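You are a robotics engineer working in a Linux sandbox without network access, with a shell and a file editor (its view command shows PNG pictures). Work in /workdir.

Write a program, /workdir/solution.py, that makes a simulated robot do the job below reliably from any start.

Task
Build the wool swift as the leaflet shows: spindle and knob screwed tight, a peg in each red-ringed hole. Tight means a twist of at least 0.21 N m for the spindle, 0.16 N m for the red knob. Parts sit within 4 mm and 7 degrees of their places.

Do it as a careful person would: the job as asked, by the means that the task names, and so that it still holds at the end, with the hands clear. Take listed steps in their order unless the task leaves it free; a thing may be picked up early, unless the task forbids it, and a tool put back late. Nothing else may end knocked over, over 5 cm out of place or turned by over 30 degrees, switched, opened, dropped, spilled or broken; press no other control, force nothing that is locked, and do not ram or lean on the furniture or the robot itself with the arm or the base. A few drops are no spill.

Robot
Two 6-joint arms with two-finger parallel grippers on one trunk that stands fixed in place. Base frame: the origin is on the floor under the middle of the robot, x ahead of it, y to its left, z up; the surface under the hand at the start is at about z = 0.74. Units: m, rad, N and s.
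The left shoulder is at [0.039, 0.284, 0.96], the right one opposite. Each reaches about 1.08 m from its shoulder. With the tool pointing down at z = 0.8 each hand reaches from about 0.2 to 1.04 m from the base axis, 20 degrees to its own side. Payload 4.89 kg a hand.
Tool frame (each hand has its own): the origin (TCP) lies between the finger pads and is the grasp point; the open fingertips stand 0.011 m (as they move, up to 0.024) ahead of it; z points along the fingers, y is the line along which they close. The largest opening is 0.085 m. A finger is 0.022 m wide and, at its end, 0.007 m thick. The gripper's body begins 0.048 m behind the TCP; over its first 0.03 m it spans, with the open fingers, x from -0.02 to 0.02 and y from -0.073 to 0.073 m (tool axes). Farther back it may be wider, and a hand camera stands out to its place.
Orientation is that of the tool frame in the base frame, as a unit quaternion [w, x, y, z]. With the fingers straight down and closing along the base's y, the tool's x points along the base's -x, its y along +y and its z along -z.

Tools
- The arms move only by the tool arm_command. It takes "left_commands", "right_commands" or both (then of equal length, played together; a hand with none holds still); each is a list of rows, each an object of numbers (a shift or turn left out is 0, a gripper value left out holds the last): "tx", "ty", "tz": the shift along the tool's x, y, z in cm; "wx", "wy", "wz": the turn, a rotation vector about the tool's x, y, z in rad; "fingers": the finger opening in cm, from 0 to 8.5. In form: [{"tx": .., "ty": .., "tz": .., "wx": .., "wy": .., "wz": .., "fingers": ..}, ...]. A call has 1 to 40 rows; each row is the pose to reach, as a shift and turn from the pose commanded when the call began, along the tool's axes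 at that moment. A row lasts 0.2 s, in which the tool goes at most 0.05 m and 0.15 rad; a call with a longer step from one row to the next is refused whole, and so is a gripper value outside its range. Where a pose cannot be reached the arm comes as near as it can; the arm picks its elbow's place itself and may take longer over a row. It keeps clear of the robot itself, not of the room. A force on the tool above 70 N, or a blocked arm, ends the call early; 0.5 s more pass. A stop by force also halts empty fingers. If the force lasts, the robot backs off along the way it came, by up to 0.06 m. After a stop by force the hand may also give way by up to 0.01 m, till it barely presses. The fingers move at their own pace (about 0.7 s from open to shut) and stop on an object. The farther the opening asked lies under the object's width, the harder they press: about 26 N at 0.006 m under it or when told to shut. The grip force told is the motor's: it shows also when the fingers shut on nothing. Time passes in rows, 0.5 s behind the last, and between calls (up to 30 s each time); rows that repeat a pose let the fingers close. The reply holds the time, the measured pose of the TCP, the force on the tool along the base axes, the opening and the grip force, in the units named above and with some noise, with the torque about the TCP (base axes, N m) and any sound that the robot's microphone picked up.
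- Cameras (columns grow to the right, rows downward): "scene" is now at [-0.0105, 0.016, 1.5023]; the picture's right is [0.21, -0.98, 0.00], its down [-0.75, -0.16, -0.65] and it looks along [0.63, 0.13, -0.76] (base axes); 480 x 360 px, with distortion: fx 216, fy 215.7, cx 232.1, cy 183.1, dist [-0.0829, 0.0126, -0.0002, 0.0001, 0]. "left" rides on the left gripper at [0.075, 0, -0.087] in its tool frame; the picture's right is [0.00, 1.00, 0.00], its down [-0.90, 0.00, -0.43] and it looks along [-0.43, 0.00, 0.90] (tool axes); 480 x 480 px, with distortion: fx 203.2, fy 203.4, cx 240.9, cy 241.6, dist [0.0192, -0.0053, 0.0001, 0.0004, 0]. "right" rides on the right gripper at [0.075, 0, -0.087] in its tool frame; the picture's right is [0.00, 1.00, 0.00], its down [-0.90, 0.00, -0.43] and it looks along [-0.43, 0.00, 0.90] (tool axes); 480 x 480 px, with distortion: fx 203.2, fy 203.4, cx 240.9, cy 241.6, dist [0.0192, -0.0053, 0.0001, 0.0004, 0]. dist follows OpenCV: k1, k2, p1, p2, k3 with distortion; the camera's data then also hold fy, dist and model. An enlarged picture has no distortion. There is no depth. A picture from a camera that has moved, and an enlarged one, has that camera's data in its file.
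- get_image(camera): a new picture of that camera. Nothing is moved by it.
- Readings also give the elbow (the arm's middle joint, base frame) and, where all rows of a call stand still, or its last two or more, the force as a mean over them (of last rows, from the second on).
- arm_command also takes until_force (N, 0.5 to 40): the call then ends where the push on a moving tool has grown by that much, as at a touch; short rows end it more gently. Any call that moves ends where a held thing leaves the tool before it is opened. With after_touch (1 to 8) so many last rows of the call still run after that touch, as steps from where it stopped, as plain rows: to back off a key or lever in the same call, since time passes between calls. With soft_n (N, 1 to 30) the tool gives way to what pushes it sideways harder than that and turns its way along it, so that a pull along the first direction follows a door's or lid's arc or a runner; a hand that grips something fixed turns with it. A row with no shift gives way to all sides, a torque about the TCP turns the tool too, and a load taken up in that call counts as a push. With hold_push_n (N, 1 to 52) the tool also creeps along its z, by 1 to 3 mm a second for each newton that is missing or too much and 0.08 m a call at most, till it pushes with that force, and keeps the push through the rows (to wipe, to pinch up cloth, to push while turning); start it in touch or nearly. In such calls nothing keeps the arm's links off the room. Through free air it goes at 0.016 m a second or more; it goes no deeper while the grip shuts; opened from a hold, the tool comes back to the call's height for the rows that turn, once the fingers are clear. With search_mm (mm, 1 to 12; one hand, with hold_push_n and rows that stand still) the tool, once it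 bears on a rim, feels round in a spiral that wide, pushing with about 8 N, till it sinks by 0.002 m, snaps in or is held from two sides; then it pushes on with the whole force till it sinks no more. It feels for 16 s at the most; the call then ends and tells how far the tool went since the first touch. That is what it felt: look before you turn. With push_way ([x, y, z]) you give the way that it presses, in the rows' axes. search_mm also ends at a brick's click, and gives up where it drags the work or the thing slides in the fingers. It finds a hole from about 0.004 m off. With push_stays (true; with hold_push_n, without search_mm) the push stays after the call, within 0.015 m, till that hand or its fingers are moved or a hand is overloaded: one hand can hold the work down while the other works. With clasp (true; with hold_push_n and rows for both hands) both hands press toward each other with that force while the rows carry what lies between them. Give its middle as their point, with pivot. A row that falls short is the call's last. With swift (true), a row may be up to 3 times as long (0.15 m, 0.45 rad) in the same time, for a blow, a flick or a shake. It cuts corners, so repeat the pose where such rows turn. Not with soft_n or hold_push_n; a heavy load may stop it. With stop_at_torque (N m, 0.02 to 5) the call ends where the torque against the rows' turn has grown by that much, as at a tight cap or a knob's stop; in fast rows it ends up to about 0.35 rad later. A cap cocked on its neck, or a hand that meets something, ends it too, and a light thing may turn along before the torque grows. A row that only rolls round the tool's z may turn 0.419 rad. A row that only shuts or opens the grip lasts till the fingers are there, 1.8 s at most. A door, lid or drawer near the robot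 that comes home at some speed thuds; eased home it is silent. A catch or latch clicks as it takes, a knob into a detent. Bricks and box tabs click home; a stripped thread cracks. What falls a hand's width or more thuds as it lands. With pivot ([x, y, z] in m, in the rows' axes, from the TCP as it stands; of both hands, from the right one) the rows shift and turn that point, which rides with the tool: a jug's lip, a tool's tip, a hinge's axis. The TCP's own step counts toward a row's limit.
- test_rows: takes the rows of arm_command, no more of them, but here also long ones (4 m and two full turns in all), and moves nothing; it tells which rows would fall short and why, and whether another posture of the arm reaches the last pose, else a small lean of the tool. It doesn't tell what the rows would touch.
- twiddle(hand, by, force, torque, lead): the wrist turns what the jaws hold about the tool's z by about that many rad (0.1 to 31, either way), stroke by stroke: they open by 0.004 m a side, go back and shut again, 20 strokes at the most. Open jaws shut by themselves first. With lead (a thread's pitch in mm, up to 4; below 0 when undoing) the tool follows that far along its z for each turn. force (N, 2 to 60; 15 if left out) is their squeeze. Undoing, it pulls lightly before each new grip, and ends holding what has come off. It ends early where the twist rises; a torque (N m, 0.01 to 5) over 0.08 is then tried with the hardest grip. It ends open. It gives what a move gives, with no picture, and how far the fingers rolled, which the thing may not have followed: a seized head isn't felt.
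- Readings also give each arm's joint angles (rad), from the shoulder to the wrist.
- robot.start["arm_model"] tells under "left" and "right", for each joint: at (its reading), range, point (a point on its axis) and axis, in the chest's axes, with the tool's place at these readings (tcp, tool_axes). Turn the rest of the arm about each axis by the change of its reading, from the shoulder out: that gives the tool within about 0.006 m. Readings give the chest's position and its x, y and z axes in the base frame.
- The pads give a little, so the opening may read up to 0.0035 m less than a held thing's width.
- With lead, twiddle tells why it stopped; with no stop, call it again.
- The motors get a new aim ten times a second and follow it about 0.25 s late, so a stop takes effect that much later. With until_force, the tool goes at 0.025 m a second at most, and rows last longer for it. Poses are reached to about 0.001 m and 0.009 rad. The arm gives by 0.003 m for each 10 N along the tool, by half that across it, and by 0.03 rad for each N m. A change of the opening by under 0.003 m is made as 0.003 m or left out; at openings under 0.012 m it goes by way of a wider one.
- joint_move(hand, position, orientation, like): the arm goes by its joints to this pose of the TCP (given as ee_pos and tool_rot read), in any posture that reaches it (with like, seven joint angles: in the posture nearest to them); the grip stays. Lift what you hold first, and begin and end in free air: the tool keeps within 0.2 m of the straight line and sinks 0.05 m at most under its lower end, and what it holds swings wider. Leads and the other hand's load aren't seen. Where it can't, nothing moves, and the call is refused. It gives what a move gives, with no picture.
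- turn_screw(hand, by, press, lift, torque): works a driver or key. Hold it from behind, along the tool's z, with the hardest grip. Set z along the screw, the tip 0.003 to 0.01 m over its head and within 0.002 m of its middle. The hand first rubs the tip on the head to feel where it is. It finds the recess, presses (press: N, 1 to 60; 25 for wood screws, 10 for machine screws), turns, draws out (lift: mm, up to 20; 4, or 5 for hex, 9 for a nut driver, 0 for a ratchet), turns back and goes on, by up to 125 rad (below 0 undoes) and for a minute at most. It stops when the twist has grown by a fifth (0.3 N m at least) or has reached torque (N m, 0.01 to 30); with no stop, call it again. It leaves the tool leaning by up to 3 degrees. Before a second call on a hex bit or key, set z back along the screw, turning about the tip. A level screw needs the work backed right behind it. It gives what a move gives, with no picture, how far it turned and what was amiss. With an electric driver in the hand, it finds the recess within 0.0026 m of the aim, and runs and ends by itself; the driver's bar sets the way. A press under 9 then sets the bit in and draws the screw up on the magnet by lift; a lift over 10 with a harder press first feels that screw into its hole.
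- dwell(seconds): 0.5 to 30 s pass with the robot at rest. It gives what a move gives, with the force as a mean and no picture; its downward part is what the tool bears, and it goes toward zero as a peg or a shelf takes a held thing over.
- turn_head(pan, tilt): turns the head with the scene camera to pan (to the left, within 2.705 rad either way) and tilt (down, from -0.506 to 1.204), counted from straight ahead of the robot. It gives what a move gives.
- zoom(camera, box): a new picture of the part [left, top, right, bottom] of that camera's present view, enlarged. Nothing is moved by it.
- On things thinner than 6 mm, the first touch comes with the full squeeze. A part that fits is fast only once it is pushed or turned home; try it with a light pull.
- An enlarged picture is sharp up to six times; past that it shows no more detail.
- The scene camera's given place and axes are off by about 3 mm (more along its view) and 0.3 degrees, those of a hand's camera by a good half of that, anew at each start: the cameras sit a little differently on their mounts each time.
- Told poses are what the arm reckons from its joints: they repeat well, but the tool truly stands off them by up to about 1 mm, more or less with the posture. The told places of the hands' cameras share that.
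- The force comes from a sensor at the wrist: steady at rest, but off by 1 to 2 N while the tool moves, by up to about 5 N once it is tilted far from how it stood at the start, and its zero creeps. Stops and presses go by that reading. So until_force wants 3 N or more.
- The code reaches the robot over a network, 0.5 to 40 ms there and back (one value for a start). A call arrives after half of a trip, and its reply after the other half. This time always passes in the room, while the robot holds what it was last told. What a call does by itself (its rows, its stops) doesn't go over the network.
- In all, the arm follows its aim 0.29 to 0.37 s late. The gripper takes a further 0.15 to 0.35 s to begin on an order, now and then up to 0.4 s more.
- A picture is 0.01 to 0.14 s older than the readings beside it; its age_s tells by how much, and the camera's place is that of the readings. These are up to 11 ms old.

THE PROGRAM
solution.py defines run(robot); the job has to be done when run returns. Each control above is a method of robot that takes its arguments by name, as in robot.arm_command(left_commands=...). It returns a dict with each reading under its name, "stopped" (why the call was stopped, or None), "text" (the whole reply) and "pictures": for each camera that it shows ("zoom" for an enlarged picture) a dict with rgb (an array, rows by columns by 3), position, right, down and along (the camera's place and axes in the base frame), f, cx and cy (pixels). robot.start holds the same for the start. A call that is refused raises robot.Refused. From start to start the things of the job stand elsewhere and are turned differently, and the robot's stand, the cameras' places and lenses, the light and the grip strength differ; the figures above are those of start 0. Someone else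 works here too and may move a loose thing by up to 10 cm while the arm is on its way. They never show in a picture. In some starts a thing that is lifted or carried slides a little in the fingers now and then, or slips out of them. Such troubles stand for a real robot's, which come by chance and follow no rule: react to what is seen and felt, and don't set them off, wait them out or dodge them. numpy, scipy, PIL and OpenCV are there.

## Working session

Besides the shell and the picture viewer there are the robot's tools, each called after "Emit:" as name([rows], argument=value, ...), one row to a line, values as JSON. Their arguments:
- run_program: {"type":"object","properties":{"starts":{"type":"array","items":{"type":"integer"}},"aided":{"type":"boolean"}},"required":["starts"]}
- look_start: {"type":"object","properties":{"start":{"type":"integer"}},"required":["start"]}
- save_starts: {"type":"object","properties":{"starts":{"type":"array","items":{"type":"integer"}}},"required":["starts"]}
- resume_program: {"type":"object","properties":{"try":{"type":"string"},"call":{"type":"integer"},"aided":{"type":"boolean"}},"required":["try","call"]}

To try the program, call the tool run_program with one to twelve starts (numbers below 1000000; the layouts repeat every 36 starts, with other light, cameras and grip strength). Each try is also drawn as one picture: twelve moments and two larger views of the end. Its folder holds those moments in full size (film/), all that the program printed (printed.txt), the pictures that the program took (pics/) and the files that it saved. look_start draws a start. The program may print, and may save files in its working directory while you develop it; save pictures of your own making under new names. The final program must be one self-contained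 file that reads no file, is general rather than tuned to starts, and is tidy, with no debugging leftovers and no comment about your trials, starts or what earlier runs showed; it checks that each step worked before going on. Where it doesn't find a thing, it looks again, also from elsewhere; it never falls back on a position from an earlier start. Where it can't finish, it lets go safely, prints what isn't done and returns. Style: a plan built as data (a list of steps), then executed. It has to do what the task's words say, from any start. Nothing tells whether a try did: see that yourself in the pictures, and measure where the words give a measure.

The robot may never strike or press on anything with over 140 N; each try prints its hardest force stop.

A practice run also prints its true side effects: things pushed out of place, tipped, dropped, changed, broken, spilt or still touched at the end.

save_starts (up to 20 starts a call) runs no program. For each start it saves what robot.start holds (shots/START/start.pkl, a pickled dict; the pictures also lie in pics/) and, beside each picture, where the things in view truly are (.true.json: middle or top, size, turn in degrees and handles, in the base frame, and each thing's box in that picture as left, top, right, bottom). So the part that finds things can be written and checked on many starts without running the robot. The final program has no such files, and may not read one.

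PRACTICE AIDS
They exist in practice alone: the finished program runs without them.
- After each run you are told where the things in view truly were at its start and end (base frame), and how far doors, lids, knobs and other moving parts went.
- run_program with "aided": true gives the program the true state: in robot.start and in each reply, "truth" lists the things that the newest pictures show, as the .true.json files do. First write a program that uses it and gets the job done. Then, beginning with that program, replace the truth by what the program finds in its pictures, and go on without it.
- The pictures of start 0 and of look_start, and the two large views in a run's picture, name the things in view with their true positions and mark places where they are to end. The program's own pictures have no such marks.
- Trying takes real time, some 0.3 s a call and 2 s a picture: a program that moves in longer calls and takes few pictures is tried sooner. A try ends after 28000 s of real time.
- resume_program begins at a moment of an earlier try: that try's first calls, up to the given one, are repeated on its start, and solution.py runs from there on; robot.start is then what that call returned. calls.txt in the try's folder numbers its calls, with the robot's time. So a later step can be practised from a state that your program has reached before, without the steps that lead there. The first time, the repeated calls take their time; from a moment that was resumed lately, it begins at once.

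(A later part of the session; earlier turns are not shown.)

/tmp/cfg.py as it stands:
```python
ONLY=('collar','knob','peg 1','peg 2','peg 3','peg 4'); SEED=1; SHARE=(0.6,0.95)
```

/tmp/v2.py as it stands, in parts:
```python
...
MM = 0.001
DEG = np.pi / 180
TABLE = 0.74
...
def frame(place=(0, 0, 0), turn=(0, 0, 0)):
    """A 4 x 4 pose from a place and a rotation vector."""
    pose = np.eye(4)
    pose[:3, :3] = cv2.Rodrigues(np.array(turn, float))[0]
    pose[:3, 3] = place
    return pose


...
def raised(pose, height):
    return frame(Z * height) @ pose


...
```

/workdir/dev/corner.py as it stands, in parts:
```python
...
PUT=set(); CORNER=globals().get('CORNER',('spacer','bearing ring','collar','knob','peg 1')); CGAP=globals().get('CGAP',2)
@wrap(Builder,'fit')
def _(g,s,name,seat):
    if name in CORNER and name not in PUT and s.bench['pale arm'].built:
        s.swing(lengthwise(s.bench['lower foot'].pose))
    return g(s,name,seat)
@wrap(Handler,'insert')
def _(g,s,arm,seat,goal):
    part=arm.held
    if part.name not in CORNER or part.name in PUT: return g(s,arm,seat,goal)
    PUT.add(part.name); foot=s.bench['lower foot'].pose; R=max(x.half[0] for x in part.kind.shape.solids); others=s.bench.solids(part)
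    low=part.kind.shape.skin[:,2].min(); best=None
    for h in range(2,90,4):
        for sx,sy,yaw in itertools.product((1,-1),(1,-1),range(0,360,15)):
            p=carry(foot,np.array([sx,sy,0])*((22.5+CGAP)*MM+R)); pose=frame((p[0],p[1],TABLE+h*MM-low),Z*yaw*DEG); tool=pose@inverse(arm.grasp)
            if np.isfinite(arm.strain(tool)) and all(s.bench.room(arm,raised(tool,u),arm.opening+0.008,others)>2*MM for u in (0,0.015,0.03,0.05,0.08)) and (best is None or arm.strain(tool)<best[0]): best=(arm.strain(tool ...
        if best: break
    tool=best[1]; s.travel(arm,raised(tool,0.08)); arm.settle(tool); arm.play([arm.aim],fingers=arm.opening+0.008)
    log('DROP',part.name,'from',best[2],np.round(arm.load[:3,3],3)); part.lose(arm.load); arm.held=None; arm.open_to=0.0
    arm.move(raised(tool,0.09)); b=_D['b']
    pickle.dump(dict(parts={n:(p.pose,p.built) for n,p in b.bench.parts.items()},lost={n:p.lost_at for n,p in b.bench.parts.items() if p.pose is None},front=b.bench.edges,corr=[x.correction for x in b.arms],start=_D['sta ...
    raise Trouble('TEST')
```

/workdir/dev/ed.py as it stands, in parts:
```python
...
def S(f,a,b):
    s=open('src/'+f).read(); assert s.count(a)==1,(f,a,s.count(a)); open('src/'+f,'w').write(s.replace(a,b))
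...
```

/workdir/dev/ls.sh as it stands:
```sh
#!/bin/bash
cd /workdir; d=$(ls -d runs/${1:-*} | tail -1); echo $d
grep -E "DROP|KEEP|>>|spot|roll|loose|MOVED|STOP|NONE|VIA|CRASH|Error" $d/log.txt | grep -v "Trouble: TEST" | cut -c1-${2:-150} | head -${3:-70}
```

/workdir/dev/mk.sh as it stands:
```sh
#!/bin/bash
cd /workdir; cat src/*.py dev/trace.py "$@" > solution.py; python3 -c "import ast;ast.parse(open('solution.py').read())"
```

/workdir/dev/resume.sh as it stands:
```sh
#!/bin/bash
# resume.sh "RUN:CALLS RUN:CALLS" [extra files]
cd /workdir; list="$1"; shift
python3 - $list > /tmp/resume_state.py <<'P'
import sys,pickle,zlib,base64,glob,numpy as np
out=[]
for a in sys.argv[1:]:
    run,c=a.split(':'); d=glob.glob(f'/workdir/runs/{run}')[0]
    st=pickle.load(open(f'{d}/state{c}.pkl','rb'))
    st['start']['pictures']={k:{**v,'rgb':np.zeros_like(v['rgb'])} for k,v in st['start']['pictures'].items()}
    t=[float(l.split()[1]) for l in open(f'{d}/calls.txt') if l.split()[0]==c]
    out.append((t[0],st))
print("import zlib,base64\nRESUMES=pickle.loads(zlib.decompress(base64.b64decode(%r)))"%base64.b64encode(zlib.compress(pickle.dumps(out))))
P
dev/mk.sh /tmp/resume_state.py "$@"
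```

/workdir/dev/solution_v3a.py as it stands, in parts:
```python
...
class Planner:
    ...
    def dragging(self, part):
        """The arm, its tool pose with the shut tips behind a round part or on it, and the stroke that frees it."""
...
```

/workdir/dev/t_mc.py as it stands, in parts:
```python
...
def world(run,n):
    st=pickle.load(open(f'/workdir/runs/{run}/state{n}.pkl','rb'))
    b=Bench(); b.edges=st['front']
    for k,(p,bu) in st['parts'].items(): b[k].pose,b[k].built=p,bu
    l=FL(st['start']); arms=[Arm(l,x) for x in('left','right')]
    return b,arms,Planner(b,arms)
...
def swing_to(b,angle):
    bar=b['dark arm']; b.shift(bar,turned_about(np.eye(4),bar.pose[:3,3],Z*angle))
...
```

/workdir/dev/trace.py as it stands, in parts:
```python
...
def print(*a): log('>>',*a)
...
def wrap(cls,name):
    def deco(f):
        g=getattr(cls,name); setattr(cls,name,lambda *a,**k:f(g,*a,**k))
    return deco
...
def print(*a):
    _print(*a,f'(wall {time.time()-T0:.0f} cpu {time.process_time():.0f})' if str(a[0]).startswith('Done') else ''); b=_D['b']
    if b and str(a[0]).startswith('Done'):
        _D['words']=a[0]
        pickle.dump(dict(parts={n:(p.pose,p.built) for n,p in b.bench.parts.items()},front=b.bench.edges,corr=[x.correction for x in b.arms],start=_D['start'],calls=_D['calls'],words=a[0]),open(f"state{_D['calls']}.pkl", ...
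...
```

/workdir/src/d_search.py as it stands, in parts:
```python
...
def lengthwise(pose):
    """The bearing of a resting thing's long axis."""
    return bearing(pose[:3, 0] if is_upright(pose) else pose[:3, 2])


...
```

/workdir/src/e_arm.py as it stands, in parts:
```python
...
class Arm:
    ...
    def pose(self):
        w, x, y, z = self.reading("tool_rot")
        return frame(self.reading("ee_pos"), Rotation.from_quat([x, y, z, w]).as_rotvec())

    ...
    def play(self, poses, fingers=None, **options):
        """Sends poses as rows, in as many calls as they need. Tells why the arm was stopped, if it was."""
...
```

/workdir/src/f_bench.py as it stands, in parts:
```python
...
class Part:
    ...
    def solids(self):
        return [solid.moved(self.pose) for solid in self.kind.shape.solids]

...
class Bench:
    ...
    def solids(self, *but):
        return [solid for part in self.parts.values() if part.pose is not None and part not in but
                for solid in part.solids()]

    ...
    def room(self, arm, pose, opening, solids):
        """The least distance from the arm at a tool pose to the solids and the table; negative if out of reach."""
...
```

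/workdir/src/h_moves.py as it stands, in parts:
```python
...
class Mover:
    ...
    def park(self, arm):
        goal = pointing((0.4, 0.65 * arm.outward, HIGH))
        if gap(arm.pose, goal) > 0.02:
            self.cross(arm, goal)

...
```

```bash
cd /workdir && dev/ls.sh 055_start22 170; dev/ls.sh 055_start25 170; ls runs/055_start2[25]/state*
```

```text
runs/055_start22
[14 22s] >> Done: find the parts. (wall 28 cpu 16)
[28 74s] >> Done: lay the lower foot, notch up. (wall 59 cpu 22)
[47 122s] >> Done: check the cameras. (wall 84 cpu 25)
[62 159s] >> Done: lay the upper foot across it. (wall 110 cpu 27)
[78 195s] >> Done: stand the spindle in the feet. (wall 133 cpu 29)
[92 288s]   twiddle 30.0  | fingers rolled: 19.024 | strokes: 7 z 0.8187
[93 350s]   twiddle 21.8  | fingers rolled: 15.708 | strokes: 6 z 0.815
[94 386s]   STOP twiddle it turns too hard, or the strokes slip, at about 0.10 N m
[94 386s]   twiddle 6.1  | fingers rolled: 3.194 | strokes: 4 | stopped: it turns too hard, or the strokes slip, at about 0.10 N m z 0.8144
[135 437s] >> Done: screw the spindle tight. (wall 375 cpu 30)
[148 472s] DROP spacer from 26 [0.53  0.032 0.777]
[160 491s] >> Looking for the spacer. 
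[166 499s]   spot spacer p40-43 9s [0.528 0.03  0.751] err(-0.9 1.0 0.0); [0.542 0.024 0.751] err(13.2 -4.6 0.0); 
[166 499s]   plan NONE spacer [0.528 0.03  0.751]
[168 521s]   plan NONE spacer [0.529 0.03  0.751]
[168 521s]   roll spacer left lean0 tip (0.0 11.0 11.0) stroke (-0.0 -30.0 0.0) [0.529 0.03  0.751] err(-0.2 0.9 0.0)
[191 608s] >> Done: slide on the wooden spacer. (wall 507 cpu 67)
[202 635s] DROP bearing ring from 26 [0.467 0.093 0.77 ]
[214 660s] >> Looking for the bearing ring. 
[220 668s]   spot bearing ring p56-59 8s [0.466 0.094 0.744] err(-0.1 -0.3 0.5); [0.474 0.106 0.761] err(8.3 12.4 17.0); 
[220 668s]   plan NONE bearing ring [0.466 0.094 0.744]
[222 683s]   plan NONE bearing ring [0.466 0.095 0.744]
[222 683s]   roll bearing ring left lean38 tip (8.7 0.0 11.3) stroke (-30.0 0.0 0.0) [0.466 0.095 0.744] err(-0.2 0.8 0.5)
[243 741s] >> Done: slide on the bearing ring. (wall 609 cpu 91)
[251 758s]   STOP arm_command stopped in row 10 (left hand): the held thing left the tool; the commanded pose is now the measured one
[251 758s] >> Trouble: the left arm was stopped on its way: stopped in row 10 (left hand): the held thing left the tool; the commanded pose is now the measured one. 
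[263 782s] >> Looking for the dark arm. 
[270 797s]   spot dark arm p72-75 11s [0.681 0.35  0.749] err(0.3 1.6 -0.0) yaw-0.1; [0.774 0.274 0.749] err(92.7 -74.1 0.0) yaw1.9; 
[301 880s] >> Done: slide on the dark arm, notch up. (wall 741 cpu 107)
[315 912s] >> Done: lay the pale arm across it. (wall 767 cpu 109)
[323 932s] CRASH Traceback (most recent call last):
TypeError: 'NoneType' object is not subscriptable
runs/055_start25
[14 22s] >> Done: find the parts. (wall 29 cpu 16)
[28 69s] >> Done: lay the lower foot, notch up. (wall 54 cpu 19)
[47 116s] >> Done: check the cameras. (wall 78 cpu 21)
[64 148s] >> Done: lay the upper foot across it. (wall 103 cpu 24)
[137 254s] >> Done: stand the spindle in the feet. (wall 181 cpu 27)
[151 347s]   twiddle 30.0  | fingers rolled: 19.024 | strokes: 7 z 0.8175
[152 408s]   twiddle 21.8  | fingers rolled: 15.708 | strokes: 6 z 0.8161
[153 436s]   twiddle 6.1  | fingers rolled: 6.109 | strokes: 3 z 0.816
[194 488s] >> Done: screw the spindle tight. (wall 408 cpu 29)
[207 522s] DROP spacer from 26 [0.478 0.007 0.778]
[219 540s] >> Looking for the spacer. 
[225 548s]   spot spacer p41-44 8s [0.473 0.005 0.751] err(0.3 -1.9 0.0); [0.468 0.001 0.751] err(-4.6 -5.7 0.0); 
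[225 548s]   plan NONE spacer [0.473 0.005 0.751]
[227 570s]   plan NONE spacer [0.473 0.006 0.751]
[227 570s]   roll spacer right lean15 tip (7.5 7.5 13.8) stroke (-21.2 -21.2 0.0) [0.473 0.006 0.751] err(0.2 -0.8 0.0)
[245 623s] >> Done: slide on the wooden spacer. (wall 526 cpu 65)
[257 649s] DROP bearing ring from 26 [0.478 0.006 0.771]
[269 668s] >> Looking for the bearing ring. 
[275 676s]   spot bearing ring p57-60 8s [0.477 0.005 0.744] err(0.6 -2.1 0.5); [0.486 0.002 0.761] err(10.4 -4.6 17.0); 
[275 676s]   plan NONE bearing ring [0.477 0.005 0.744]
[277 691s]   plan NONE bearing ring [0.477 0.006 0.744]
[277 691s]   roll bearing ring right lean38 tip (6.1 6.1 11.3) stroke (-21.2 -21.2 0.0) [0.477 0.006 0.744] err(0.6 -1.3 0.5)
[281 707s]   plan NONE bearing ring [ 0.462 -0.009  0.744]
[298 743s] >> Done: slide on the bearing ring. (wall 632 cpu 90)
[307 766s]   STOP arm_command stopped in row 6 (left hand): the held thing left the tool; the commanded pose is now the measured one
[307 766s] >> Trouble: the left arm was stopped on its way: stopped in row 6 (left hand): the held thing left the tool; the commanded pose is now the measured one. 
[319 790s] >> Looking for the dark arm. 
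[326 805s]   spot dark arm p73-76 10s [0.708 0.322 0.749] err(2.1 -0.2 0.0) yaw0.4; [0.893 0.336 0.749] err(187.3 14.0 0.0) yaw0.4; 
[333 829s]   STOP arm_command stopped in row 6 (left hand): the held thing left the tool; the commanded pose is now the measured one
[333 829s] >> Trouble: the left arm was stopped on its way: stopped in row 6 (left hand): the held thing left the tool; the commanded pose is now the measured one. 
[345 852s] >> Looking for the dark arm. 
[352 867s]   spot dark arm p84-87 10s [0.708 0.321 0.749] err(1.2 -0.1 0.0) yaw-0.2; [0.648 0.316 0.749] err(-58.6 -5.2 0.0) yaw-0.2; 
[373 924s] >> Done: slide on the dark arm, notch up. (wall 775 cpu 116)
[388 956s] >> Done: lay the pale arm across it. (wall 801 cpu 119)
[396 976s] CRASH Traceback (most recent call last):
TypeError: 'NoneType' object is not subscriptable
runs/055_start22/state135.pkl
runs/055_start22/state14.pkl
runs/055_start22/state149.pkl
runs/055_start22/state191.pkl
runs/055_start22/state203.pkl
runs/055_start22/state243.pkl
runs/055_start22/state28.pkl
runs/055_start22/state301.pkl
runs/055_start22/state315.pkl
runs/055_start22/state47.pkl
runs/055_start22/state62.pkl
runs/055_start22/state78.pkl
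runs/055_start25/state137.pkl
runs/055_start25/state14.pkl
runs/055_start25/state194.pkl
runs/055_start25/state208.pkl
runs/055_start25/state245.pkl
runs/055_start25/state258.pkl
runs/055_start25/state28.pkl
runs/055_start25/state298.pkl
runs/055_start25/state373.pkl
runs/055_start25/state388.pkl
runs/055_start25/state47.pkl
runs/055_start25/state64.pkl
```

```bash
cd /workdir && awk -F'[][ ]' '$2>=64 && $2<=137' runs/055_start25/log.txt | grep -v "of its own" | cut -c1-150 | awk 'NR<16 || NR>40' | head -50
python3 - <<'EOF'
s=open('/workdir/dev/corner.py').read()
s=s.replace("@wrap(Builder,'fit')\ndef _(g,s,name,seat):\n","@wrap(Handler,'fetch')\ndef _(g,s,part,goals):\n    name=part.name\n").replace("return g(s,name,seat)","return g(s,part,goals)")
open('/workdir/dev/corner.py','w').write(s)
EOF
echo "CORNER=('collar','knob','peg 1')" > /tmp/cfg.py; dev/resume.sh "055_start22:315 055_start25:388" /tmp/cfg.py dev/corner.py
```

```text
[64 148s]   track ov025 lower foot OK 1.00/57 (0.4 -0.0 -0.0) (-0.1) err(1.3 -1.7 0.0) yaw-0.5 
[64 148s]   track ov025 upper foot OK 1.00/58 (-0.6 -0.1 0.5) (0.3) err(0.7 -1.8 0.0) yaw-0.2 
[64 148s] >> Done: lay the upper foot across it. (wall 103 cpu 24)
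[64 148s]   plan spindle l w8/24 lean46 yaw-124 [0.852 0.092 0.757] 
[67 162s]   track ov026 spindle OK 0.88/164 (0.5 0.6 0.2) (4.5) err(1.0 -1.5 -0.5) tilt100 
[67 162s]   plan spindle l w8/24 lean46 yaw-120 [0.852 0.093 0.757] 
[69 167s]   feel l 4 free (-0.3 -0.3 0.1) F [-1  1 -1]
[70 167s]   track ov027 spindle OK 0.94/161 (0.0 0.1 -0.0) (-0.1) err(1.0 -1.4 -0.5) tilt100 
[71 169s]   shut l (7.9) 19.7
[74 178s]   grasp ov028 spindle 0.67/120 0.87/120 (-0.4 -0.1 2.0) (0.0 -0.5 -0.1) err(2.2 -1.6 -0.2) tilt1
[74 178s]   track ov028 upper foot OK 0.87/225 (-0.3 0.8 0.0) (0.1) err(1.0 -0.9 0.0) yaw-0.4 
[77 183s]   settle 3 (-0.2 0.1 0.1) (0.4 0.2 -0.1)
[78 185s]   feel l 4 hit (0.5 0.1 16.0) F [-1  0  0]
[80 187s]   feel l 4 hit (-0.8 -0.4 15.9) F [-2  0 -1]
[82 189s]   feel l 4 hit (0.4 0.3 15.9) F [-1  0  0]
[132 247s]   feel l 4 hit (-0.3 0.0 16.0) F [-1  0  0]
[134 251s]   feel l 4 hit (-0.1 -0.2 2.3) F [-2  0  0]
[137 254s]   track ov030 upper foot OK 0.84/144 (1.5 0.4 -0.3) (0.1) err(1.4 -0.7 0.0) yaw-0.3 
[137 254s]   track ov030 spindle OK 0.95/136 (0.6 -0.2 -0.7) (0.0) err(2.2 -1.0 0.5) 
[137 254s] >> Done: stand the spindle in the feet. (wall 181 cpu 27)
```

Emit:
resume_program(try="055_start22", call=315, aided=true)

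```text
start 22: the program ran to its end; ended at 958 s after 20 calls; force stops 0; side effects: swift collar is still touched; picture: runs/056_start22/film.png
truly, at the start (base frame, m): lower foot middle [0.907, 0.356, 0.753], turned 125.0 degrees; upper foot middle [0.768, 0.169, 0.753], turned 87.0 degrees; wooden spacer middle [0.76, -0.162, 0.775], turned -90.0 degrees; bearing ring middle [0.73, -0.1, 0.768], turned -90.0 degrees; dark arm middle [0.81, 0.532, 0.749], turned 0.0 degrees; pale arm middle [0.809, 0.653, 0.749], turned -164.0 degrees; brass collar middle [0.68, -0.162, 0.768], turned -90.0 degrees; peg middle [0.94, -0.1, 0.798], turned -90.0 degrees; peg middle [0.94, -0.16, 0.798], turned -90.0 degrees; peg middle [0.885, -0.1, 0.798], turned -90.0 degrees; peg middle [0.885, -0.16, 0.798], turned -90.0 degrees; spindle middle [0.662, -0.245, 0.753], turned -99.0 degrees; red knob middle [0.825, -0.165, 0.776], turned -90.0 degrees
truly, at the end (base frame, m): lower foot middle [0.529, 0.095, 0.753], turned -136.0 degrees; upper foot middle [0.529, 0.095, 0.753], turned -46.0 degrees; wooden spacer middle [0.528, 0.095, 0.791], turned -91.0 degrees; bearing ring middle [0.529, 0.094, 0.806], turned -112.0 degrees; dark arm middle [0.529, 0.095, 0.82], turned -136.0 degrees; pale arm middle [0.529, 0.095, 0.82], turned 133.0 degrees; brass collar middle [0.68, -0.161, 0.804], turned -90.0 degrees; peg middle [0.94, -0.1, 0.798], turned -90.0 degrees; peg middle [0.94, -0.16, 0.798], turned -90.0 degrees; peg middle [0.885, -0.1, 0.798], turned -90.0 degrees; peg middle [0.885, -0.16, 0.798], turned -90.0 degrees; spindle middle [0.529, 0.095, 0.798], turned 104.0 degrees; red knob middle [0.825, -0.165, 0.776], turned -90.0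 degrees; parts board middle [0.805, -0.13, 0.752], turned -90.0 degrees; leaflet middle [1.086, -0.139, 0.873], turned -90.0 degrees
0 troubles; TypeError: 'NoneType' object is not subscriptable
```

```bash
cd /workdir && awk -F'[][ ]' '$2>=74 && $2<=137' runs/055_start25/log.txt | grep -v "of its own" | cut -c1-130 | sed 's/ F .*//; s/feel l 4 //' | paste - - | cut -c1-220
python3 - <<'EOF'
s=open('/workdir/dev/corner.py').read()
s=s.replace("range(2,90,4)","range(2,150,4)").replace("np.array([sx,sy,0])*((22.5+CGAP)*MM+R)","np.array([sx,sy,0])*((22.5+CGAP)*MM+R)+X*sx*globals().get('ALONG',0)*MM")
open('/workdir/dev/corner.py','w').write(s)
EOF
echo "CORNER=('collar','knob','peg 1'); ALONG=14; CGAP=4" > /tmp/cfg.py; dev/resume.sh "055_start22:315 055_start25:388" /tmp/cfg.py dev/corner.py
```

```text
[74 178s]   grasp ov028 spindle 0.67/120 0.87/120 (-0.4 -0.1 2.0) (0.0 -0.5 -0.1) err(2.2 -1.6 -0.2) tilt1	[74 178s]   track ov028 upper foot OK 0.87/225 (-0.3 0.8 0.0) (0.1) err(1.0 -0.9 0.0) yaw-0.4 
[77 183s]   settle 3 (-0.2 0.1 0.1) (0.4 0.2 -0.1)	[78 185s]   hit (0.5 0.1 16.0)
[80 187s]   hit (-0.8 -0.4 15.9)	[82 189s]   hit (0.4 0.3 15.9)
[84 192s]   hit (-0.2 0.0 15.8)	[86 194s]   hit (0.1 0.3 15.7)
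[88 196s]   hit (-0.4 -0.1 16.0)	[90 198s]   hit (0.2 0.1 15.8)
[92 201s]   hit (-0.3 -0.0 15.9)	[94 203s]   hit (0.3 -0.2 15.7)
[96 205s]   hit (0.2 -0.4 15.7)	[98 208s]   hit (-0.3 0.1 15.9)
[100 210s]   hit (0.2 0.3 15.8)	[102 212s]   hit (0.2 -0.1 15.8)
[104 214s]   hit (-0.0 -0.7 15.6)	[106 217s]   hit (0.1 0.4 15.8)
[108 219s]   hit (-0.3 0.6 15.8)	[110 221s]   hit (-0.3 0.0 15.5)
[112 223s]   grasp ov029 spindle 0.88/118 (0.3 0.0 -1.0) (0.0 2.6 -0.0) err(1.4 -1.9 -0.9) tilt4	[112 223s]   track ov029 upper foot OK 0.82/221 (-0.1 -0.2 0.0) (-0.1) err(0.8 -1.1 0.0) yaw-0.4 
[114 226s]   hit (0.3 -0.5 16.1)	[116 228s]   hit (-0.2 0.7 16.0)
[118 231s]   hit (0.8 -0.5 15.9)	[120 233s]   hit (-0.3 0.4 16.0)
[122 235s]   hit (-0.1 -0.5 16.0)	[124 238s]   hit (0.4 0.3 15.8)
[126 240s]   hit (-0.1 0.1 16.1)	[128 242s]   hit (0.3 -0.4 15.9)
[130 245s]   hit (0.0 0.0 15.9)	[132 247s]   hit (-0.3 0.0 16.0)
[134 251s]   hit (-0.1 -0.2 2.3)	[137 254s]   track ov030 upper foot OK 0.84/144 (1.5 0.4 -0.3) (0.1) err(1.4 -0.7 0.0) yaw-0.3 
[137 254s]   track ov030 spindle OK 0.95/136 (0.6 -0.2 -0.7) (0.0) err(2.2 -1.0 0.5) 	[137 254s] >> Done: stand the spindle in the feet. (wall 181 cpu 27)
```

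Emit:
resume_program(try="055_start22", call=315, aided=true)

```text
start 22: the program ran to its end; ended at 1316 s after 160 calls; force stops 0; side effects: none; picture: runs/057_start22/film.png
truly, at the start (base frame, m): lower foot middle [0.907, 0.356, 0.753], turned 125.0 degrees; upper foot middle [0.768, 0.169, 0.753], turned 87.0 degrees; wooden spacer middle [0.76, -0.162, 0.775], turned -90.0 degrees; bearing ring middle [0.73, -0.1, 0.768], turned -90.0 degrees; dark arm middle [0.81, 0.532, 0.749], turned 0.0 degrees; pale arm middle [0.809, 0.653, 0.749], turned -164.0 degrees; brass collar middle [0.68, -0.162, 0.768], turned -90.0 degrees; peg middle [0.94, -0.1, 0.798], turned -90.0 degrees; peg middle [0.94, -0.16, 0.798], turned -90.0 degrees; peg middle [0.885, -0.1, 0.798], turned -90.0 degrees; peg middle [0.885, -0.16, 0.798], turned -90.0 degrees; spindle middle [0.662, -0.245, 0.753], turned -99.0 degrees; red knob middle [0.825, -0.165, 0.776], turned -90.0 degrees
truly, at the end (base frame, m): lower foot middle [0.529, 0.094, 0.753], turned -136.0 degrees; upper foot middle [0.529, 0.094, 0.753], turned -46.0 degrees; dark arm middle [0.529, 0.095, 0.82], turned -146.0 degrees; pale arm middle [0.529, 0.095, 0.82], turned 123.0 degrees; brass collar middle [0.517, 0.03, 0.744], turned -121.0 degrees; peg middle [0.94, -0.1, 0.798], turned -90.0 degrees; peg middle [0.94, -0.16, 0.798], turned -90.0 degrees; peg middle [0.885, -0.1, 0.798], turned -90.0 degrees; peg middle [0.885, -0.16, 0.798], turned -90.0 degrees; spindle middle [0.529, 0.094, 0.798], turned 104.0 degrees; red knob middle [0.825, -0.165, 0.776], turned -90.0 degrees; sieve plate middle [0.66, -0.83, 0.752], turned -90.0 degrees; lavender basket middle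 [0.72, -0.745, 0.775], turned -90.0 degrees
7 troubles; [475 1316s] >> Not done: slide on the brass collar; set the red knob on the spindle; keep the arms off the feet's ends; screw the knob tight; set the arms betwe
```

```bash
cd /workdir && grep -v "of its own" runs/057_start22/log.txt | cut -c1-170 | head -90
```

```text
[317 914s]   track ov001 dark arm OK 0.98/139 (-0.1 -0.8 -0.5) (0.0) err(0.6 0.9 -0.0) yaw-0.0 
[317 914s]   swing (roll) left (-45.9)
[321 922s]   settle 3 (-0.4 0.3 -0.2) (0.1 -0.0 -0.0)
[322 925s]   feel l 4 free (-0.4 -0.1 0.2) F [0 0 0]
[323 926s]   shut l (36.1) 20.5
[328 939s]   track ov002 dark arm OK 0.82/143 (-0.3 1.0 -0.0) (-0.1) err(0.3 0.9 -0.0) yaw-1.0 
[328 939s]   plan collar r w26/42 lean0 yaw-0 [ 0.679 -0.161  0.768] 
[331 951s]   track ov003 collar OK 1.00/84 (1.1 0.3 -0.2) (0.0) err(0.3 1.0 0.5) 
[331 951s]   plan collar r w26/42 lean0 yaw-0 [ 0.68  -0.161  0.768] 
[333 956s]   feel r 4 free (0.4 0.1 -0.1) F [ 0 -1  2]
[334 956s]   track ov004 collar OK 1.00/84 (0.1 0.1 -0.2) (0.0) err(0.4 1.1 0.5) 
[335 957s]   shut r (24.8) 20.7
[340 976s]   settle 3 (-0.0 -0.0 0.8) (0.3 0.1 0.4)
[341 978s] DROP collar from 54 [0.518 0.03  0.798]
[342 979s] >> Trouble: TEST. 
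[353 997s]   track ov009 lower foot OK 1.00/64 (0.7 -1.6 -0.0) (0.1) err(0.8 0.3 0.0) yaw0.2 
[353 997s] >> Looking for the collar. 
[359 1005s]   spot collar p10-13 9s [0.517 0.03  0.744] err(0.3 0.4 0.5); [0.69  0.273 0.753] err(173.2 242.9 9.0); 
[359 1005s]   plan NONE collar [0.517 0.03  0.744]
[361 1022s]   track ov014 collar OK 1.00/74 (-0.4 1.0 -0.0) (0.0) err(-0.1 1.4 0.5) 
[361 1022s]   plan NONE collar [0.517 0.031 0.744]
[363 1027s]   track ov015 dark arm OK 0.99/116 (-1.1 1.7 -0.4) (-0.2) err(-0.2 1.0 -0.0) yaw-1.1 
[363 1027s]   swing (roll) left (-10.6)
[368 1044s]   settle 3 (-0.5 0.4 -0.6) (0.2 0.0 -0.0)
[369 1046s]   feel l 4 free (0.0 -0.6 0.1) F [-1  0  0]
[370 1048s]   shut l (36.1) 20.9
[375 1057s]   track ov016 dark arm OK 0.81/158 (0.5 -0.1 -0.1) (-0.2) err(0.3 1.0 -0.0) yaw-0.9 
[375 1057s]   plan NONE collar [0.517 0.031 0.744]
[377 1063s]   track ov017 collar OK 1.00/57 (0.9 -0.2 -0.1) (0.0) err(0.8 1.2 0.5) 
[377 1063s]   plan NONE collar [0.518 0.031 0.744]
[377 1063s]   roll collar right lean53 tip (1.7 6.4 13.3) stroke (-7.8 -29.0 0.0) [0.518 0.031 0.744] err(0.8 1.2 0.5)
[378 1075s] >> Trouble: no clear way for the right arm. 
[389 1096s]   track ov022 lower foot OK 0.76/90 (-1.6 0.8 0.1) (0.1) err(-1.3 2.7 0.0) yaw0.3 
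[389 1096s]   plan NONE collar [0.518 0.031 0.744]
[391 1101s]   track ov023 collar OK 1.00/84 (-0.6 0.2 -0.0) (0.0) err(0.2 1.4 0.5) 
[391 1101s]   plan NONE collar [0.517 0.031 0.744]
[393 1107s]   track ov024 dark arm OK 0.91/113 (1.1 -1.0 -0.3) (-0.2) err(-0.2 0.8 -0.0) yaw-1.0 
[393 1107s]   plan NONE collar [0.517 0.031 0.744]
[395 1113s]   track ov025 collar OK 1.00/84 (-0.2 0.1 -0.0) (0.0) err(0.0 1.5 0.5) 
[395 1113s]   plan NONE collar [0.517 0.032 0.744]
[395 1113s]   roll collar right lean53 tip (1.3 4.8 13.3) stroke (-7.8 -29.0 0.0) [0.517 0.032 0.744] err(0.0 1.5 0.5)
[395 1113s] >> Trouble: no clear way for the right arm. 
[406 1138s]   track ov030 lower foot OK 0.78/89 (-1.0 0.7 0.0) (-0.1) err(-1.2 2.5 0.0) yaw0.2 
[406 1138s]   plan NONE collar [0.517 0.032 0.744]
[408 1144s]   track ov031 collar OK 1.00/84 (0.0 -0.1 0.1) (0.0) err(0.0 1.5 0.5) 
[408 1144s]   plan NONE collar [0.517 0.031 0.744]
[410 1150s]   track ov032 dark arm OK 0.83/112 (1.0 -0.6 -0.4) (0.0) err(-0.1 0.9 -0.0) yaw-1.0 
[410 1150s]   plan NONE collar [0.517 0.031 0.744]
[412 1155s]   track ov033 collar OK 1.00/84 (0.0 -0.0 0.2) (0.0) err(0.1 1.5 0.5) 
[412 1155s]   plan NONE collar [0.517 0.031 0.744]
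[412 1155s]   roll collar right lean53 tip (1.3 4.8 13.3) stroke (-7.8 -29.0 0.0) [0.517 0.031 0.744] err(0.1 1.5 0.5)
[412 1155s] >> Trouble: no clear way for the right arm. 
[423 1181s]   track ov038 lower foot OK 0.67/89 (-1.0 0.7 0.0) (-0.0) err(-1.2 2.5 0.0) yaw0.2 
[423 1181s]   plan NONE collar [0.517 0.031 0.744]
[425 1187s]   track ov039 collar OK 1.00/84 (0.1 -0.2 -0.0) (0.0) err(0.2 1.3 0.5) 
[425 1187s]   plan NONE collar [0.517 0.031 0.744]
[427 1192s]   track ov040 dark arm OK 0.96/112 (1.1 -0.6 -0.3) (0.1) err(-0.1 1.0 -0.0) yaw-0.9 
[427 1192s]   plan NONE collar [0.517 0.031 0.744]
[429 1198s]   track ov041 collar OK 1.00/84 (0.0 0.1 0.0) (0.0) err(0.2 1.3 0.5) 
[429 1198s]   plan NONE collar [0.517 0.031 0.744]
[429 1198s]   roll collar right lean53 tip (1.7 6.4 13.3) stroke (-7.8 -29.0 0.0) [0.517 0.031 0.744] err(0.2 1.3 0.5)
[429 1198s] >> Trouble: no clear way for the right arm. 
[440 1223s]   track ov046 lower foot OK 0.72/90 (-1.3 0.5 0.0) (0.0) err(-1.4 2.4 0.0) yaw0.2 
[440 1223s]   plan NONE collar [0.517 0.031 0.744]
[442 1229s]   track ov047 collar OK 1.00/84 (-0.0 0.1 0.1) (0.0) err(0.2 1.4 0.5) 
[442 1229s]   plan NONE collar [0.517 0.031 0.744]
[444 1235s]   track ov048 dark arm OK 0.92/112 (1.3 -0.8 -0.4) (-0.1) err(-0.1 0.6 -0.0) yaw-1.0 
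[444 1235s]   plan NONE collar [0.517 0.031 0.744]
[446 1240s]   track ov049 collar OK 1.00/84 (-0.0 0.0 -0.0) (0.0) err(0.2 1.4 0.5) 
[446 1240s]   plan NONE collar [0.517 0.031 0.744]
[446 1240s]   roll collar right lean53 tip (1.3 4.8 13.3) stroke (-7.8 -29.0 0.0) [0.517 0.031 0.744] err(0.2 1.4 0.5)
[446 1240s] >> Trouble: no clear way for the right arm. 
[457 1266s]   track ov054 lower foot OK 0.76/88 (-1.1 1.3 0.1) (0.0) err(-1.3 2.9 0.0) yaw0.3 
[457 1266s]   plan NONE collar [0.517 0.031 0.744]
[459 1272s]   track ov055 collar OK 1.00/84 (-0.1 -0.2 0.1) (0.0) err(0.1 1.3 0.5) 
[459 1272s]   plan NONE collar [0.517 0.031 0.744]
[461 1278s]   track ov056 dark arm OK 0.89/112 (1.2 -1.0 -0.4) (-0.0) err(0.1 0.9 -0.0) yaw-1.0 
[461 1278s]   plan NONE collar [0.517 0.031 0.744]
[463 1283s]   track ov057 collar OK 1.00/84 (-0.1 -0.1 -0.1) (0.0) err(-0.1 1.2 0.5) 
[463 1283s]   plan NONE collar [0.517 0.031 0.744]
[463 1283s]   roll collar right lean53 tip (1.3 4.8 13.3) stroke (-7.8 -29.0 0.0) [0.517 0.031 0.744] err(-0.1 1.2 0.5)
[463 1283s] >> Trouble: no clear way for the right arm. 
[474 1309s]   track ov062 lower foot OK 0.75/89 (-1.1 0.6 0.0) (-0.0) err(-1.2 2.5 0.0) yaw0.2 
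[475 1316s] >> Not done: slide on the brass collar; set the red knob on the spindle; keep the arms off the feet's ends; screw the knob tight; set the arms between the fee
```

```bash
cd /workdir && ls runs/057_start22/*.pkl | grep state; cat dev/t_mc2.py; grep -n "def hand_solids" -B8 -A32 src/b_models.py; cat > dev/t_d1.py <<'EOF'
exec(open('/workdir/dev/t_mc.py').read().split("if __name__")[0])
b,arms,pl=world('057_start22',342)
part=b['collar']; part.pose=frame((0.517,0.031,TABLE))@part.kind.rests[0]
swing_to(b,-10.6*DEG)
print(lengthwise(b['dark arm'].pose)/DEG,b['lower foot'].pose[:3,3])
arm,tool,stroke=pl.dragging(part); print(arm.side,tool,stroke)
for h in range(0,200,10):
    p=raised(tool,h*MM); q=p@frame(-Z*0)
    print(h,f"{b.room(arm,p,0,b.solids(part))*1000:.1f} {b.room(arm,p,0.085,b.solids(part))*1000:.1f} along {b.room(arm,tool@frame(-Z*h*MM),0,b.solids(part))*1000:.1f}")
EOF
python3 dev/t_d1.py
```

```text
runs/057_start22/state342.pkl
exec(open('/workdir/dev/t_mc.py').read().split("if __name__")[0])
def dd(pl,part):
    try: arm,tool,stroke=pl.dragging(part)
    except Trouble: return '     ---     '
    edge=carry(tool,Z*tip_reach(0)); top=part.skin()[:,2].max()
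    lead=(edge-carry(part.pose,part.kind.spots).mean(0))@unit(stroke)+11*MM*np.cos(angle_between(tool[:3,2],-Z))
    return f"{arm.side[0]}{angle_between(tool[:3,2],-Z)/DEG:02.0f} {lead*1000:+03.0f}/{np.linalg.norm(stroke)*1000:02.0f} {wrapped(bearing(stroke)-bearing(part.pose[:3,3]-pl.bench['lower foot'].pose[:3,3]))/DEG:+03.0f}"
if __name__=='__main__':
  for name,n,rest in (('spacer',157,0),('bearing ring',174,0),('collar',222,0),('knob',238,0)):
    b,arms,pl=world('045_start22',n); part=b[name]; foot=b['lower foot'].pose
    R=part.kind.holds[0].width/2
    for su,sv in ((1,-1),):
     print(name,su,sv)
     for v in (0.5,6,14,30):
        row=[]
        for u in (0.5,6,14,30,55):
            p=carry(foot,np.array([su*(22.5+R+u),sv*(22.5+R+v),0])*MM)
            part.pose=frame((p[0],p[1],TABLE))@part.kind.rests[rest]
            if b['pale arm'].built:
                bar=b['dark arm']; swing_to(b,wrapped(bearing(p-foot[:3,3])-bearing(bar.pose[:3,0])-45*DEG,90*DEG))
            row.append(dd(pl,part))
        print(f'{v:5}',*row,sep='  ',flush=True)
119-    return shape
120-
121-
122-def tip_reach(opening):
123-    """How far the fingertips stand ahead of the TCP."""
124-    return float(np.interp(opening / MM, (20, 36, 45, 60, 70, 85), (24, 22.9, 21.7, 18.8, 16, 10.8))) * MM
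125-
126-
127:def hand_solids(opening):
128-    """The gripper, its camera and the wrist in the tool frame."""
129-    half, tip = opening / MM / 2, tip_reach(opening) / MM
130-    solids = [block((-17, 17), (-17, 17), (-60, -48)), block((-17, 17), (-40, 40), (-100, -60)),
131-              block((-53, -30), (-16, 16), (-120, -80)), drum(40, -142, -95), drum(45, -290, -142)]
132-    for side in (1, -1):
133-        solids += [block((-11, 11), (side * half, side * (half + 7)), (tip - 7, tip)),
134-                   block((-11, 11), (side * half, side * (half + 13.5)), (tip - 38, tip - 6.5)),
135-                   block((-15, 15), (side * (half + 1), side * (half + 32)), (tip - 56, tip - 38))]
136-        links = [((half + 7, tip - 43), (12.7, -76), 19.5), ((half + 26, tip - 50), (63, -62 - half * 0.66), 17.5)]
137-        for start, end, width in links:
138-            start, end = (np.array([0, side * y, z]) * MM for y, z in (start, end))
139-            solids.append(Solid(frame((start + end) / 2, swing(Z, unit(start - end))),
140-                                np.array([width * MM, 6 * MM, np.linalg.norm(end - start) / 2 + 5 * MM])))
141-    return solids
142-
143-
144-@functools.cache
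145-def hand_skin(opening_mm):
146-    solids = hand_solids(opening_mm * MM) + [CAMERA_BODY]
147-    return np.vstack([solid.skin(12 * MM if solid.is_round else 6 * MM) for solid in solids])
148-
149-
150-CAMERA_BODY = block((66, 102), (-22, 22), (-116, -78))
151-RED_RING = 150
152-PEG_HOLES = (80, 115, RED_RING, 180)
153-
154-# Colours as spans of log(red / green), log(blue / green) and brightness.
155-GREEN = ((-0.45, -0.08), (-0.35, -0.05), (0.1, 0.9))
156-BROWN = ((0.17, 0.70), (-0.70, -0.05), (0.1, 0.72))
157-CREAM = ((0.00, 0.14), (-0.32, -0.07), (0.6, 1.1))
158-BIRCH = ((0.00, 0.19), (-0.36, -0.07), (0.55, 1.1))
159-PINE = ((0.04, 0.28), (-0.55, -0.12), (0.45, 1.1))
-146.5880435856611 [0.5292 0.0959 0.753 ]
right [[ 0.1558  0.9659  0.2067  0.5138]
 [ 0.5813 -0.2588  0.7714  0.0189]
 [ 0.7986 -0.     -0.6018  0.7722]
 [ 0.      0.      0.      1.    ]] [-0.0078 -0.029   0.    ]
0 1.6 -9.2 along 1.6
10 5.1 -6.0 along 7.6
20 9.5 -8.6 along 13.6
30 15.3 -4.7 along 19.6
40 13.0 -7.6 along 25.5
50 13.0 -7.2 along 32.0
60 13.1 -3.9 along 38.7
70 15.4 -0.6 along 45.6
80 20.4 7.8 along 50.0
90 25.4 17.8 along 50.0
100 30.8 27.8 along 50.0
110 38.0 37.8 along 50.0
120 46.3 47.8 along 50.0
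130 50.0 50.0 along 50.0
140 50.0 50.0 along 50.0
150 50.0 50.0 along 50.0
160 50.0 50.0 along 50.0
170 50.0 50.0 along 50.0
180 50.0 50.0 along 50.0
190 50.0 50.0 along 50.0
```

```bash
cd /workdir && cat > dev/r1.py <<'EOF'
exec(open('/workdir/dev/ed.py').read())
S('h_moves.py', '''        """Rises, crosses and comes down to the goal, on the lowest way that is clear."""
        for other in self.arms:
            if other not in (arm, self.holder):
                self.park(other)
''', '''        """Rises, crosses and comes down to the goal, on the lowest way that is clear. Fingers narrow beforehand."""
        for other in self.arms:
            if other not in (arm, self.holder):
                self.park(other)
        if fingers is not None and fingers < arm.opening - 15 * MM:
            arm.play([arm.aim], fingers)
''')
EOF
python3 dev/r1.py; dev/resume.sh "055_start22:315 055_start25:388" /tmp/cfg.py dev/corner.py
```

```text
(no output)
```

Emit:
resume_program(try="055_start22", call=315, aided=true)

```text
start 22: the program ran to its end; ended at 2269 s after 458 calls; force stops 0; side effects: none; picture: runs/058_start22/film.png
truly, at the start (base frame, m): lower foot middle [0.907, 0.356, 0.753], turned 125.0 degrees; upper foot middle [0.768, 0.169, 0.753], turned 87.0 degrees; wooden spacer middle [0.76, -0.162, 0.775], turned -90.0 degrees; bearing ring middle [0.73, -0.1, 0.768], turned -90.0 degrees; dark arm middle [0.81, 0.532, 0.749], turned 0.0 degrees; pale arm middle [0.809, 0.653, 0.749], turned -164.0 degrees; brass collar middle [0.68, -0.162, 0.768], turned -90.0 degrees; peg middle [0.94, -0.1, 0.798], turned -90.0 degrees; peg middle [0.94, -0.16, 0.798], turned -90.0 degrees; peg middle [0.885, -0.1, 0.798], turned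 -90.0 degrees; peg middle [0.885, -0.16, 0.798], turned -90.0 degrees; spindle middle [0.662, -0.245, 0.753], turned -99.0 degrees; red knob middle [0.825, -0.165, 0.776], turned -90.0 degrees
truly, at the end (base frame, m): lower foot middle [0.529, 0.095, 0.753], turned -136.0 degrees; upper foot middle [0.529, 0.095, 0.753], turned -46.0 degrees; dark arm middle [0.529, 0.095, 0.82], turned -93.0 degrees; pale arm middle [0.529, 0.095, 0.82], turned 178.0 degrees; brass collar middle [0.529, 0.095, 0.833], turned -99.0 degrees; peg middle [0.38, 0.101, 0.863], turned -62.0 degrees; peg middle [0.679, 0.089, 0.863], turned -77.0 degrees; peg middle [0.537, 0.245, 0.863], turned -63.0 degrees; peg middle [0.522, -0.055, 0.863], turned 79.0 degrees; spindle middle [0.529, 0.095, 0.798], turned 100.0 degrees; red knob middle [0.529, 0.095, 0.852], turned -171.0 degrees; sieve plate middle [0.66, -0.83, 0.752], turned -90.0 degrees; lavender basket middle [0.72, -0.745, 0.775], turned -90.0 degrees
16 troubles; [773 2269s] >> Done: move the hands clear. (wall 1237 cpu 207)
```

```bash
cd /workdir && dev/ls.sh "058_start22" 170 | grep -v twiddle
```

```text
runs/058_start22
[317 914s]   swing (roll) left (-45.9)
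[342 980s] DROP collar from 54 [0.518 0.03  0.798]
[354 999s] >> Looking for the collar. 
[360 1007s]   spot collar p10-13 9s [0.517 0.03  0.744] err(-0.9 1.2 0.5); [0.509 0.038 0.753] err(-9.1 9.2 9.0); 
[360 1007s]   plan NONE collar [0.517 0.03  0.744]
[362 1024s]   plan NONE collar [0.518 0.03  0.744]
[364 1030s]   swing (roll) left (-9.5)
[377 1060s]   plan NONE collar [0.518 0.03  0.744]
[379 1066s]   plan NONE collar [0.519 0.03  0.744]
[379 1066s]   roll collar right lean46 tip (2.0 7.4 12.4) stroke (-7.8 -29.0 0.0) [0.519 0.03  0.744] err(0.7 0.8 0.5)
[385 1096s]   plan NONE collar [0.513 0.01  0.744]
[387 1104s]   plan NONE collar [0.51  0.002 0.744]
[389 1110s]   plan NONE collar [0.51  0.002 0.744]
[391 1116s]   plan NONE collar [0.511 0.002 0.744]
[391 1116s]   roll collar right lean46 tip (0.0 26.7 10.4) stroke (-0.0 -30.0 0.0) [0.511 0.002 0.744] err(-0.4 1.5 0.5)
[413 1180s] >> Done: slide on the brass collar. (wall 220 cpu 58)
[415 1182s]   swing (roll) left (16.8)
[439 1243s] DROP knob from 50 [0.518 0.026 0.802]
[451 1262s] >> Looking for the knob. 
[457 1271s]   spot knob p34-37 13s [0.51  0.018 0.752] err(-1.3 1.1 0.5); [0.51  0.018 0.752] err(-1.3 1.1 0.5); 
[457 1271s]   plan NONE knob [0.51  0.018 0.752]
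[459 1296s]   plan NONE knob [0.51  0.018 0.752]
[461 1307s]   swing (roll) left (-14.1)
[473 1337s]   plan NONE knob [0.51  0.018 0.752]
[475 1348s]   plan NONE knob [0.511 0.018 0.752]
[475 1348s]   roll knob right lean38 tip (0.0 8.7 19.3) stroke (-0.0 -30.0 0.0) [0.511 0.018 0.752] err(-0.0 1.4 0.5)
[497 1422s] >> Done: set the red knob on the spindle. (wall 422 cpu 126)
[499 1424s]   swing (roll) left (60.0)
[510 1452s] >> Done: keep the arms off the feet's ends. (wall 457 cpu 127)
[544 1694s] >> Done: screw the knob tight. (wall 818 cpu 128)
[547 1704s]   swing (roll) left (12.6)
[559 1734s] >> Done: set the arms between the feet. (wall 843 cpu 129)
[561 1736s]   swing (roll) left (-44.2)
[587 1799s] DROP peg 1 from 2 [0.519 0.036 0.757]
[599 1818s] >> Looking for the peg 1. 
[605 1826s]   spot peg 1 p62-65 9s [0.646 0.202 0.837] err(141.2 181.1 74.0) tilt1; [ 0.631 -0.015  0.838] err(95.1 -52.0 77.0) tilt1; 
[609 1848s]   loose peg 1 False 0.36 tilt 35 err(141.2 181.1 74.0) tilt1
[609 1848s] >> Trouble: the peg 1 is not seen where it was expected. 
[613 1861s]   loose peg 1 False 0.41 tilt 29 err(95.1 -52.0 77.0) tilt1
[613 1861s] >> Trouble: the peg 1 is not seen where it was expected. 
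[616 1872s]   loose peg 1 False 0.26 tilt 72 err(-30.8 105.2 62.0) tilt1
[616 1872s] >> Trouble: the peg 1 is not seen where it was expected. 
[619 1885s]   loose peg 1 False 0.38 tilt 89 err(104.5 -68.5 46.9) tilt1
[619 1885s] >> Trouble: the peg 1 is not seen where it was expected. 
[633 1911s]   spot peg 1 p70-77 14s [0.635 0.196 0.838] err(104.1 159.9 79.3) tilt1; [ 0.426 -0.017  0.838] err(-84.7 -67.0 76.7) tilt1; 
[637 1937s]   loose peg 1 False 0.50 tilt 21 err(104.1 159.9 79.3) tilt1
[637 1937s] >> Trouble: the peg 1 is not seen where it was expected. 
[639 1942s]   loose peg 1 False 0.52 tilt 30 err(-84.7 -67.0 76.7) tilt1
[639 1942s] >> Trouble: the peg 1 is not seen where it was expected. 
[643 1956s]   loose peg 1 False 0.38 tilt 4 err(-52.0 -0.2 0.4)
[643 1956s] >> Trouble: the peg 1 is not seen where it was expected. 
[643 1956s]   plan NONE peg 1 [ 0.964 -0.073  0.772]
[645 1959s]   loose peg 1 False 0.35 tilt 89 err(-10.5 26.3 -25.0)
[645 1959s] >> Trouble: the peg 1 is not seen where it was expected. 
[661 1988s]   spot peg 1 p82-91 19s [0.429 0.2   0.839] err(-92.0 154.9 80.8) tilt1; [0.516 0.123 0.838] err(-28.2 112.3 47.0) tilt1; 
[664 2014s]   loose peg 1 False 0.37 tilt 17 err(-92.0 154.9 80.8) tilt1
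[664 2014s] >> Trouble: the peg 1 is not seen where it was expected. 
[667 2024s]   loose peg 1 False 0.42 tilt 89 err(-28.2 112.3 47.0) tilt1
[667 2024s] >> Trouble: the peg 1 is not seen where it was expected. 
[669 2031s]   loose peg 1 False 0.39 tilt 89 err(-44.6 -3.5 47.1) tilt1
[669 2031s] >> Trouble: the peg 1 is not seen where it was expected. 
[673 2046s]   loose peg 1 False 0.41 tilt 89 err(-34.1 7.0 47.1) tilt1
[673 2046s] >> Trouble: the peg 1 is not seen where it was expected. 
[676 2055s]   swing (roll) left (44.9)
[688 2089s] >> Trouble: the peg 1 was not found. 
[716 2144s] >> Done: put in peg 2. (wall 1144 cpu 191)
```

```bash
cd /workdir && dev/ls.sh "058_start22" 170 100 | grep -v twiddle | tail -n +68; grep -n "^PEG = " -A8 src/b_models.py; echo "CORNER=('collar','knob'); ALONG=5; CGAP=3; UNTIL='keep the arms'" > /tmp/cfg.py; dev/resume.sh "055_start22:315 055_start25:388" /tmp/cfg.py dev/corner.py
```

```text
[730 2172s] >> Done: put in peg 3. (wall 1167 cpu 194)
[746 2204s] >> Done: put in peg 4. (wall 1190 cpu 197)
[746 2204s] >> Looking for the peg 1. 
[752 2212s]   spot peg 1 p115-118 8s [ 0.481 -0.     0.748] err(-1.4 1.4 -0.0) tilt89; [ 0.435 -0.067  0.748] err(-8.3 -8.5 -0.0) tilt89; 
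[770 2259s] >> Done: put in peg 1. (wall 1233 cpu 207)
[772 2263s] >> Done: check the arms' angle. (wall 1235 cpu 207)
[773 2269s] >> Done: move the hands clear. (wall 1237 cpu 207)
243:PEG = Kind(peg_shape(), BIRCH, spots([0], [0], (5, 20, 35, 50, 65, 77)), [resting(8.5, 89.2)],
244-           [Hold(76, 19, 15), Hold(40, 14, 6)], True, 0.0, True)
245-BOARD = Kind(board_shape(), PINE, spots((-55, 0, 55), range(-150, 151, 50), [12]), [resting(12)])
246-LEAFLET = Kind(leaflet_shape(), WHITE, spots([5], range(-200, 201, 25), [7]), [resting(0)], period=2 * np.pi)
```

Emit:
resume_program(try="055_start25", call=388, aided=true)

```text
start 25: the program ran to its end; ended at 1291 s after 132 calls; force stops 0; side effects: none; picture: runs/059_start25/film.png
truly, at the start (base frame, m): lower foot middle [0.754, 0.216, 0.753], turned 175.0 degrees; upper foot middle [0.731, 0.001, 0.753], turned -88.0 degrees; wooden spacer middle [0.585, -0.289, 0.775], turned -95.0 degrees; bearing ring middle [0.56, -0.224, 0.768], turned -95.0 degrees; dark arm middle [0.759, 0.391, 0.749], turned -4.0 degrees; pale arm middle [0.694, 0.497, 0.749], turned -8.0 degrees; brass collar middle [0.505, -0.281, 0.768], turned -95.0 degrees; peg middle [0.769, -0.243, 0.798], turned -95.0 degrees; peg middle [0.764, -0.303, 0.798], turned -95.0 degrees; peg middle [0.715, -0.238, 0.798], turned -95.0 degrees; peg middle [0.709, -0.298, 0.798], turned -95.0 degrees; spindle middle [0.839, 0.073, 0.753], turned -152.0 degrees; red knob middle [0.649, -0.297, 0.776], turned -95.0 degrees; parts board middle [0.632, -0.261, 0.752], turned -95.0 degrees
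truly, at the end (base frame, m): lower foot middle [0.523, 0.048, 0.753], turned 180.0 degrees; upper foot middle [0.523, 0.048, 0.753], turned 90.0 degrees; dark arm middle [0.523, 0.048, 0.82], turned 46.0 degrees; pale arm middle [0.523, 0.048, 0.82], turned -45.0 degrees; brass collar middle [0.522, 0.048, 0.833], turned -162.0 degrees; peg middle [0.769, -0.243, 0.798], turned -95.0 degrees; peg middle [0.764, -0.303, 0.798], turned -95.0 degrees; peg middle [0.714, -0.238, 0.798], turned -95.0 degrees; peg middle [0.709, -0.298, 0.798], turned -95.0 degrees; spindle middle [0.523, 0.048, 0.798], turned 156.0 degrees; red knob middle [0.523, 0.048, 0.86], turned -78.0 degrees; parts board middle [0.632, -0.261, 0.752], turned -95.0 degrees; lavender basket middle [0.62, -0.845, 0.775], turned -90.0 degrees
2 troubles; [520 1291s] >> Done: keep the arms off the feet's ends. (wall 897 cpu 106)
```

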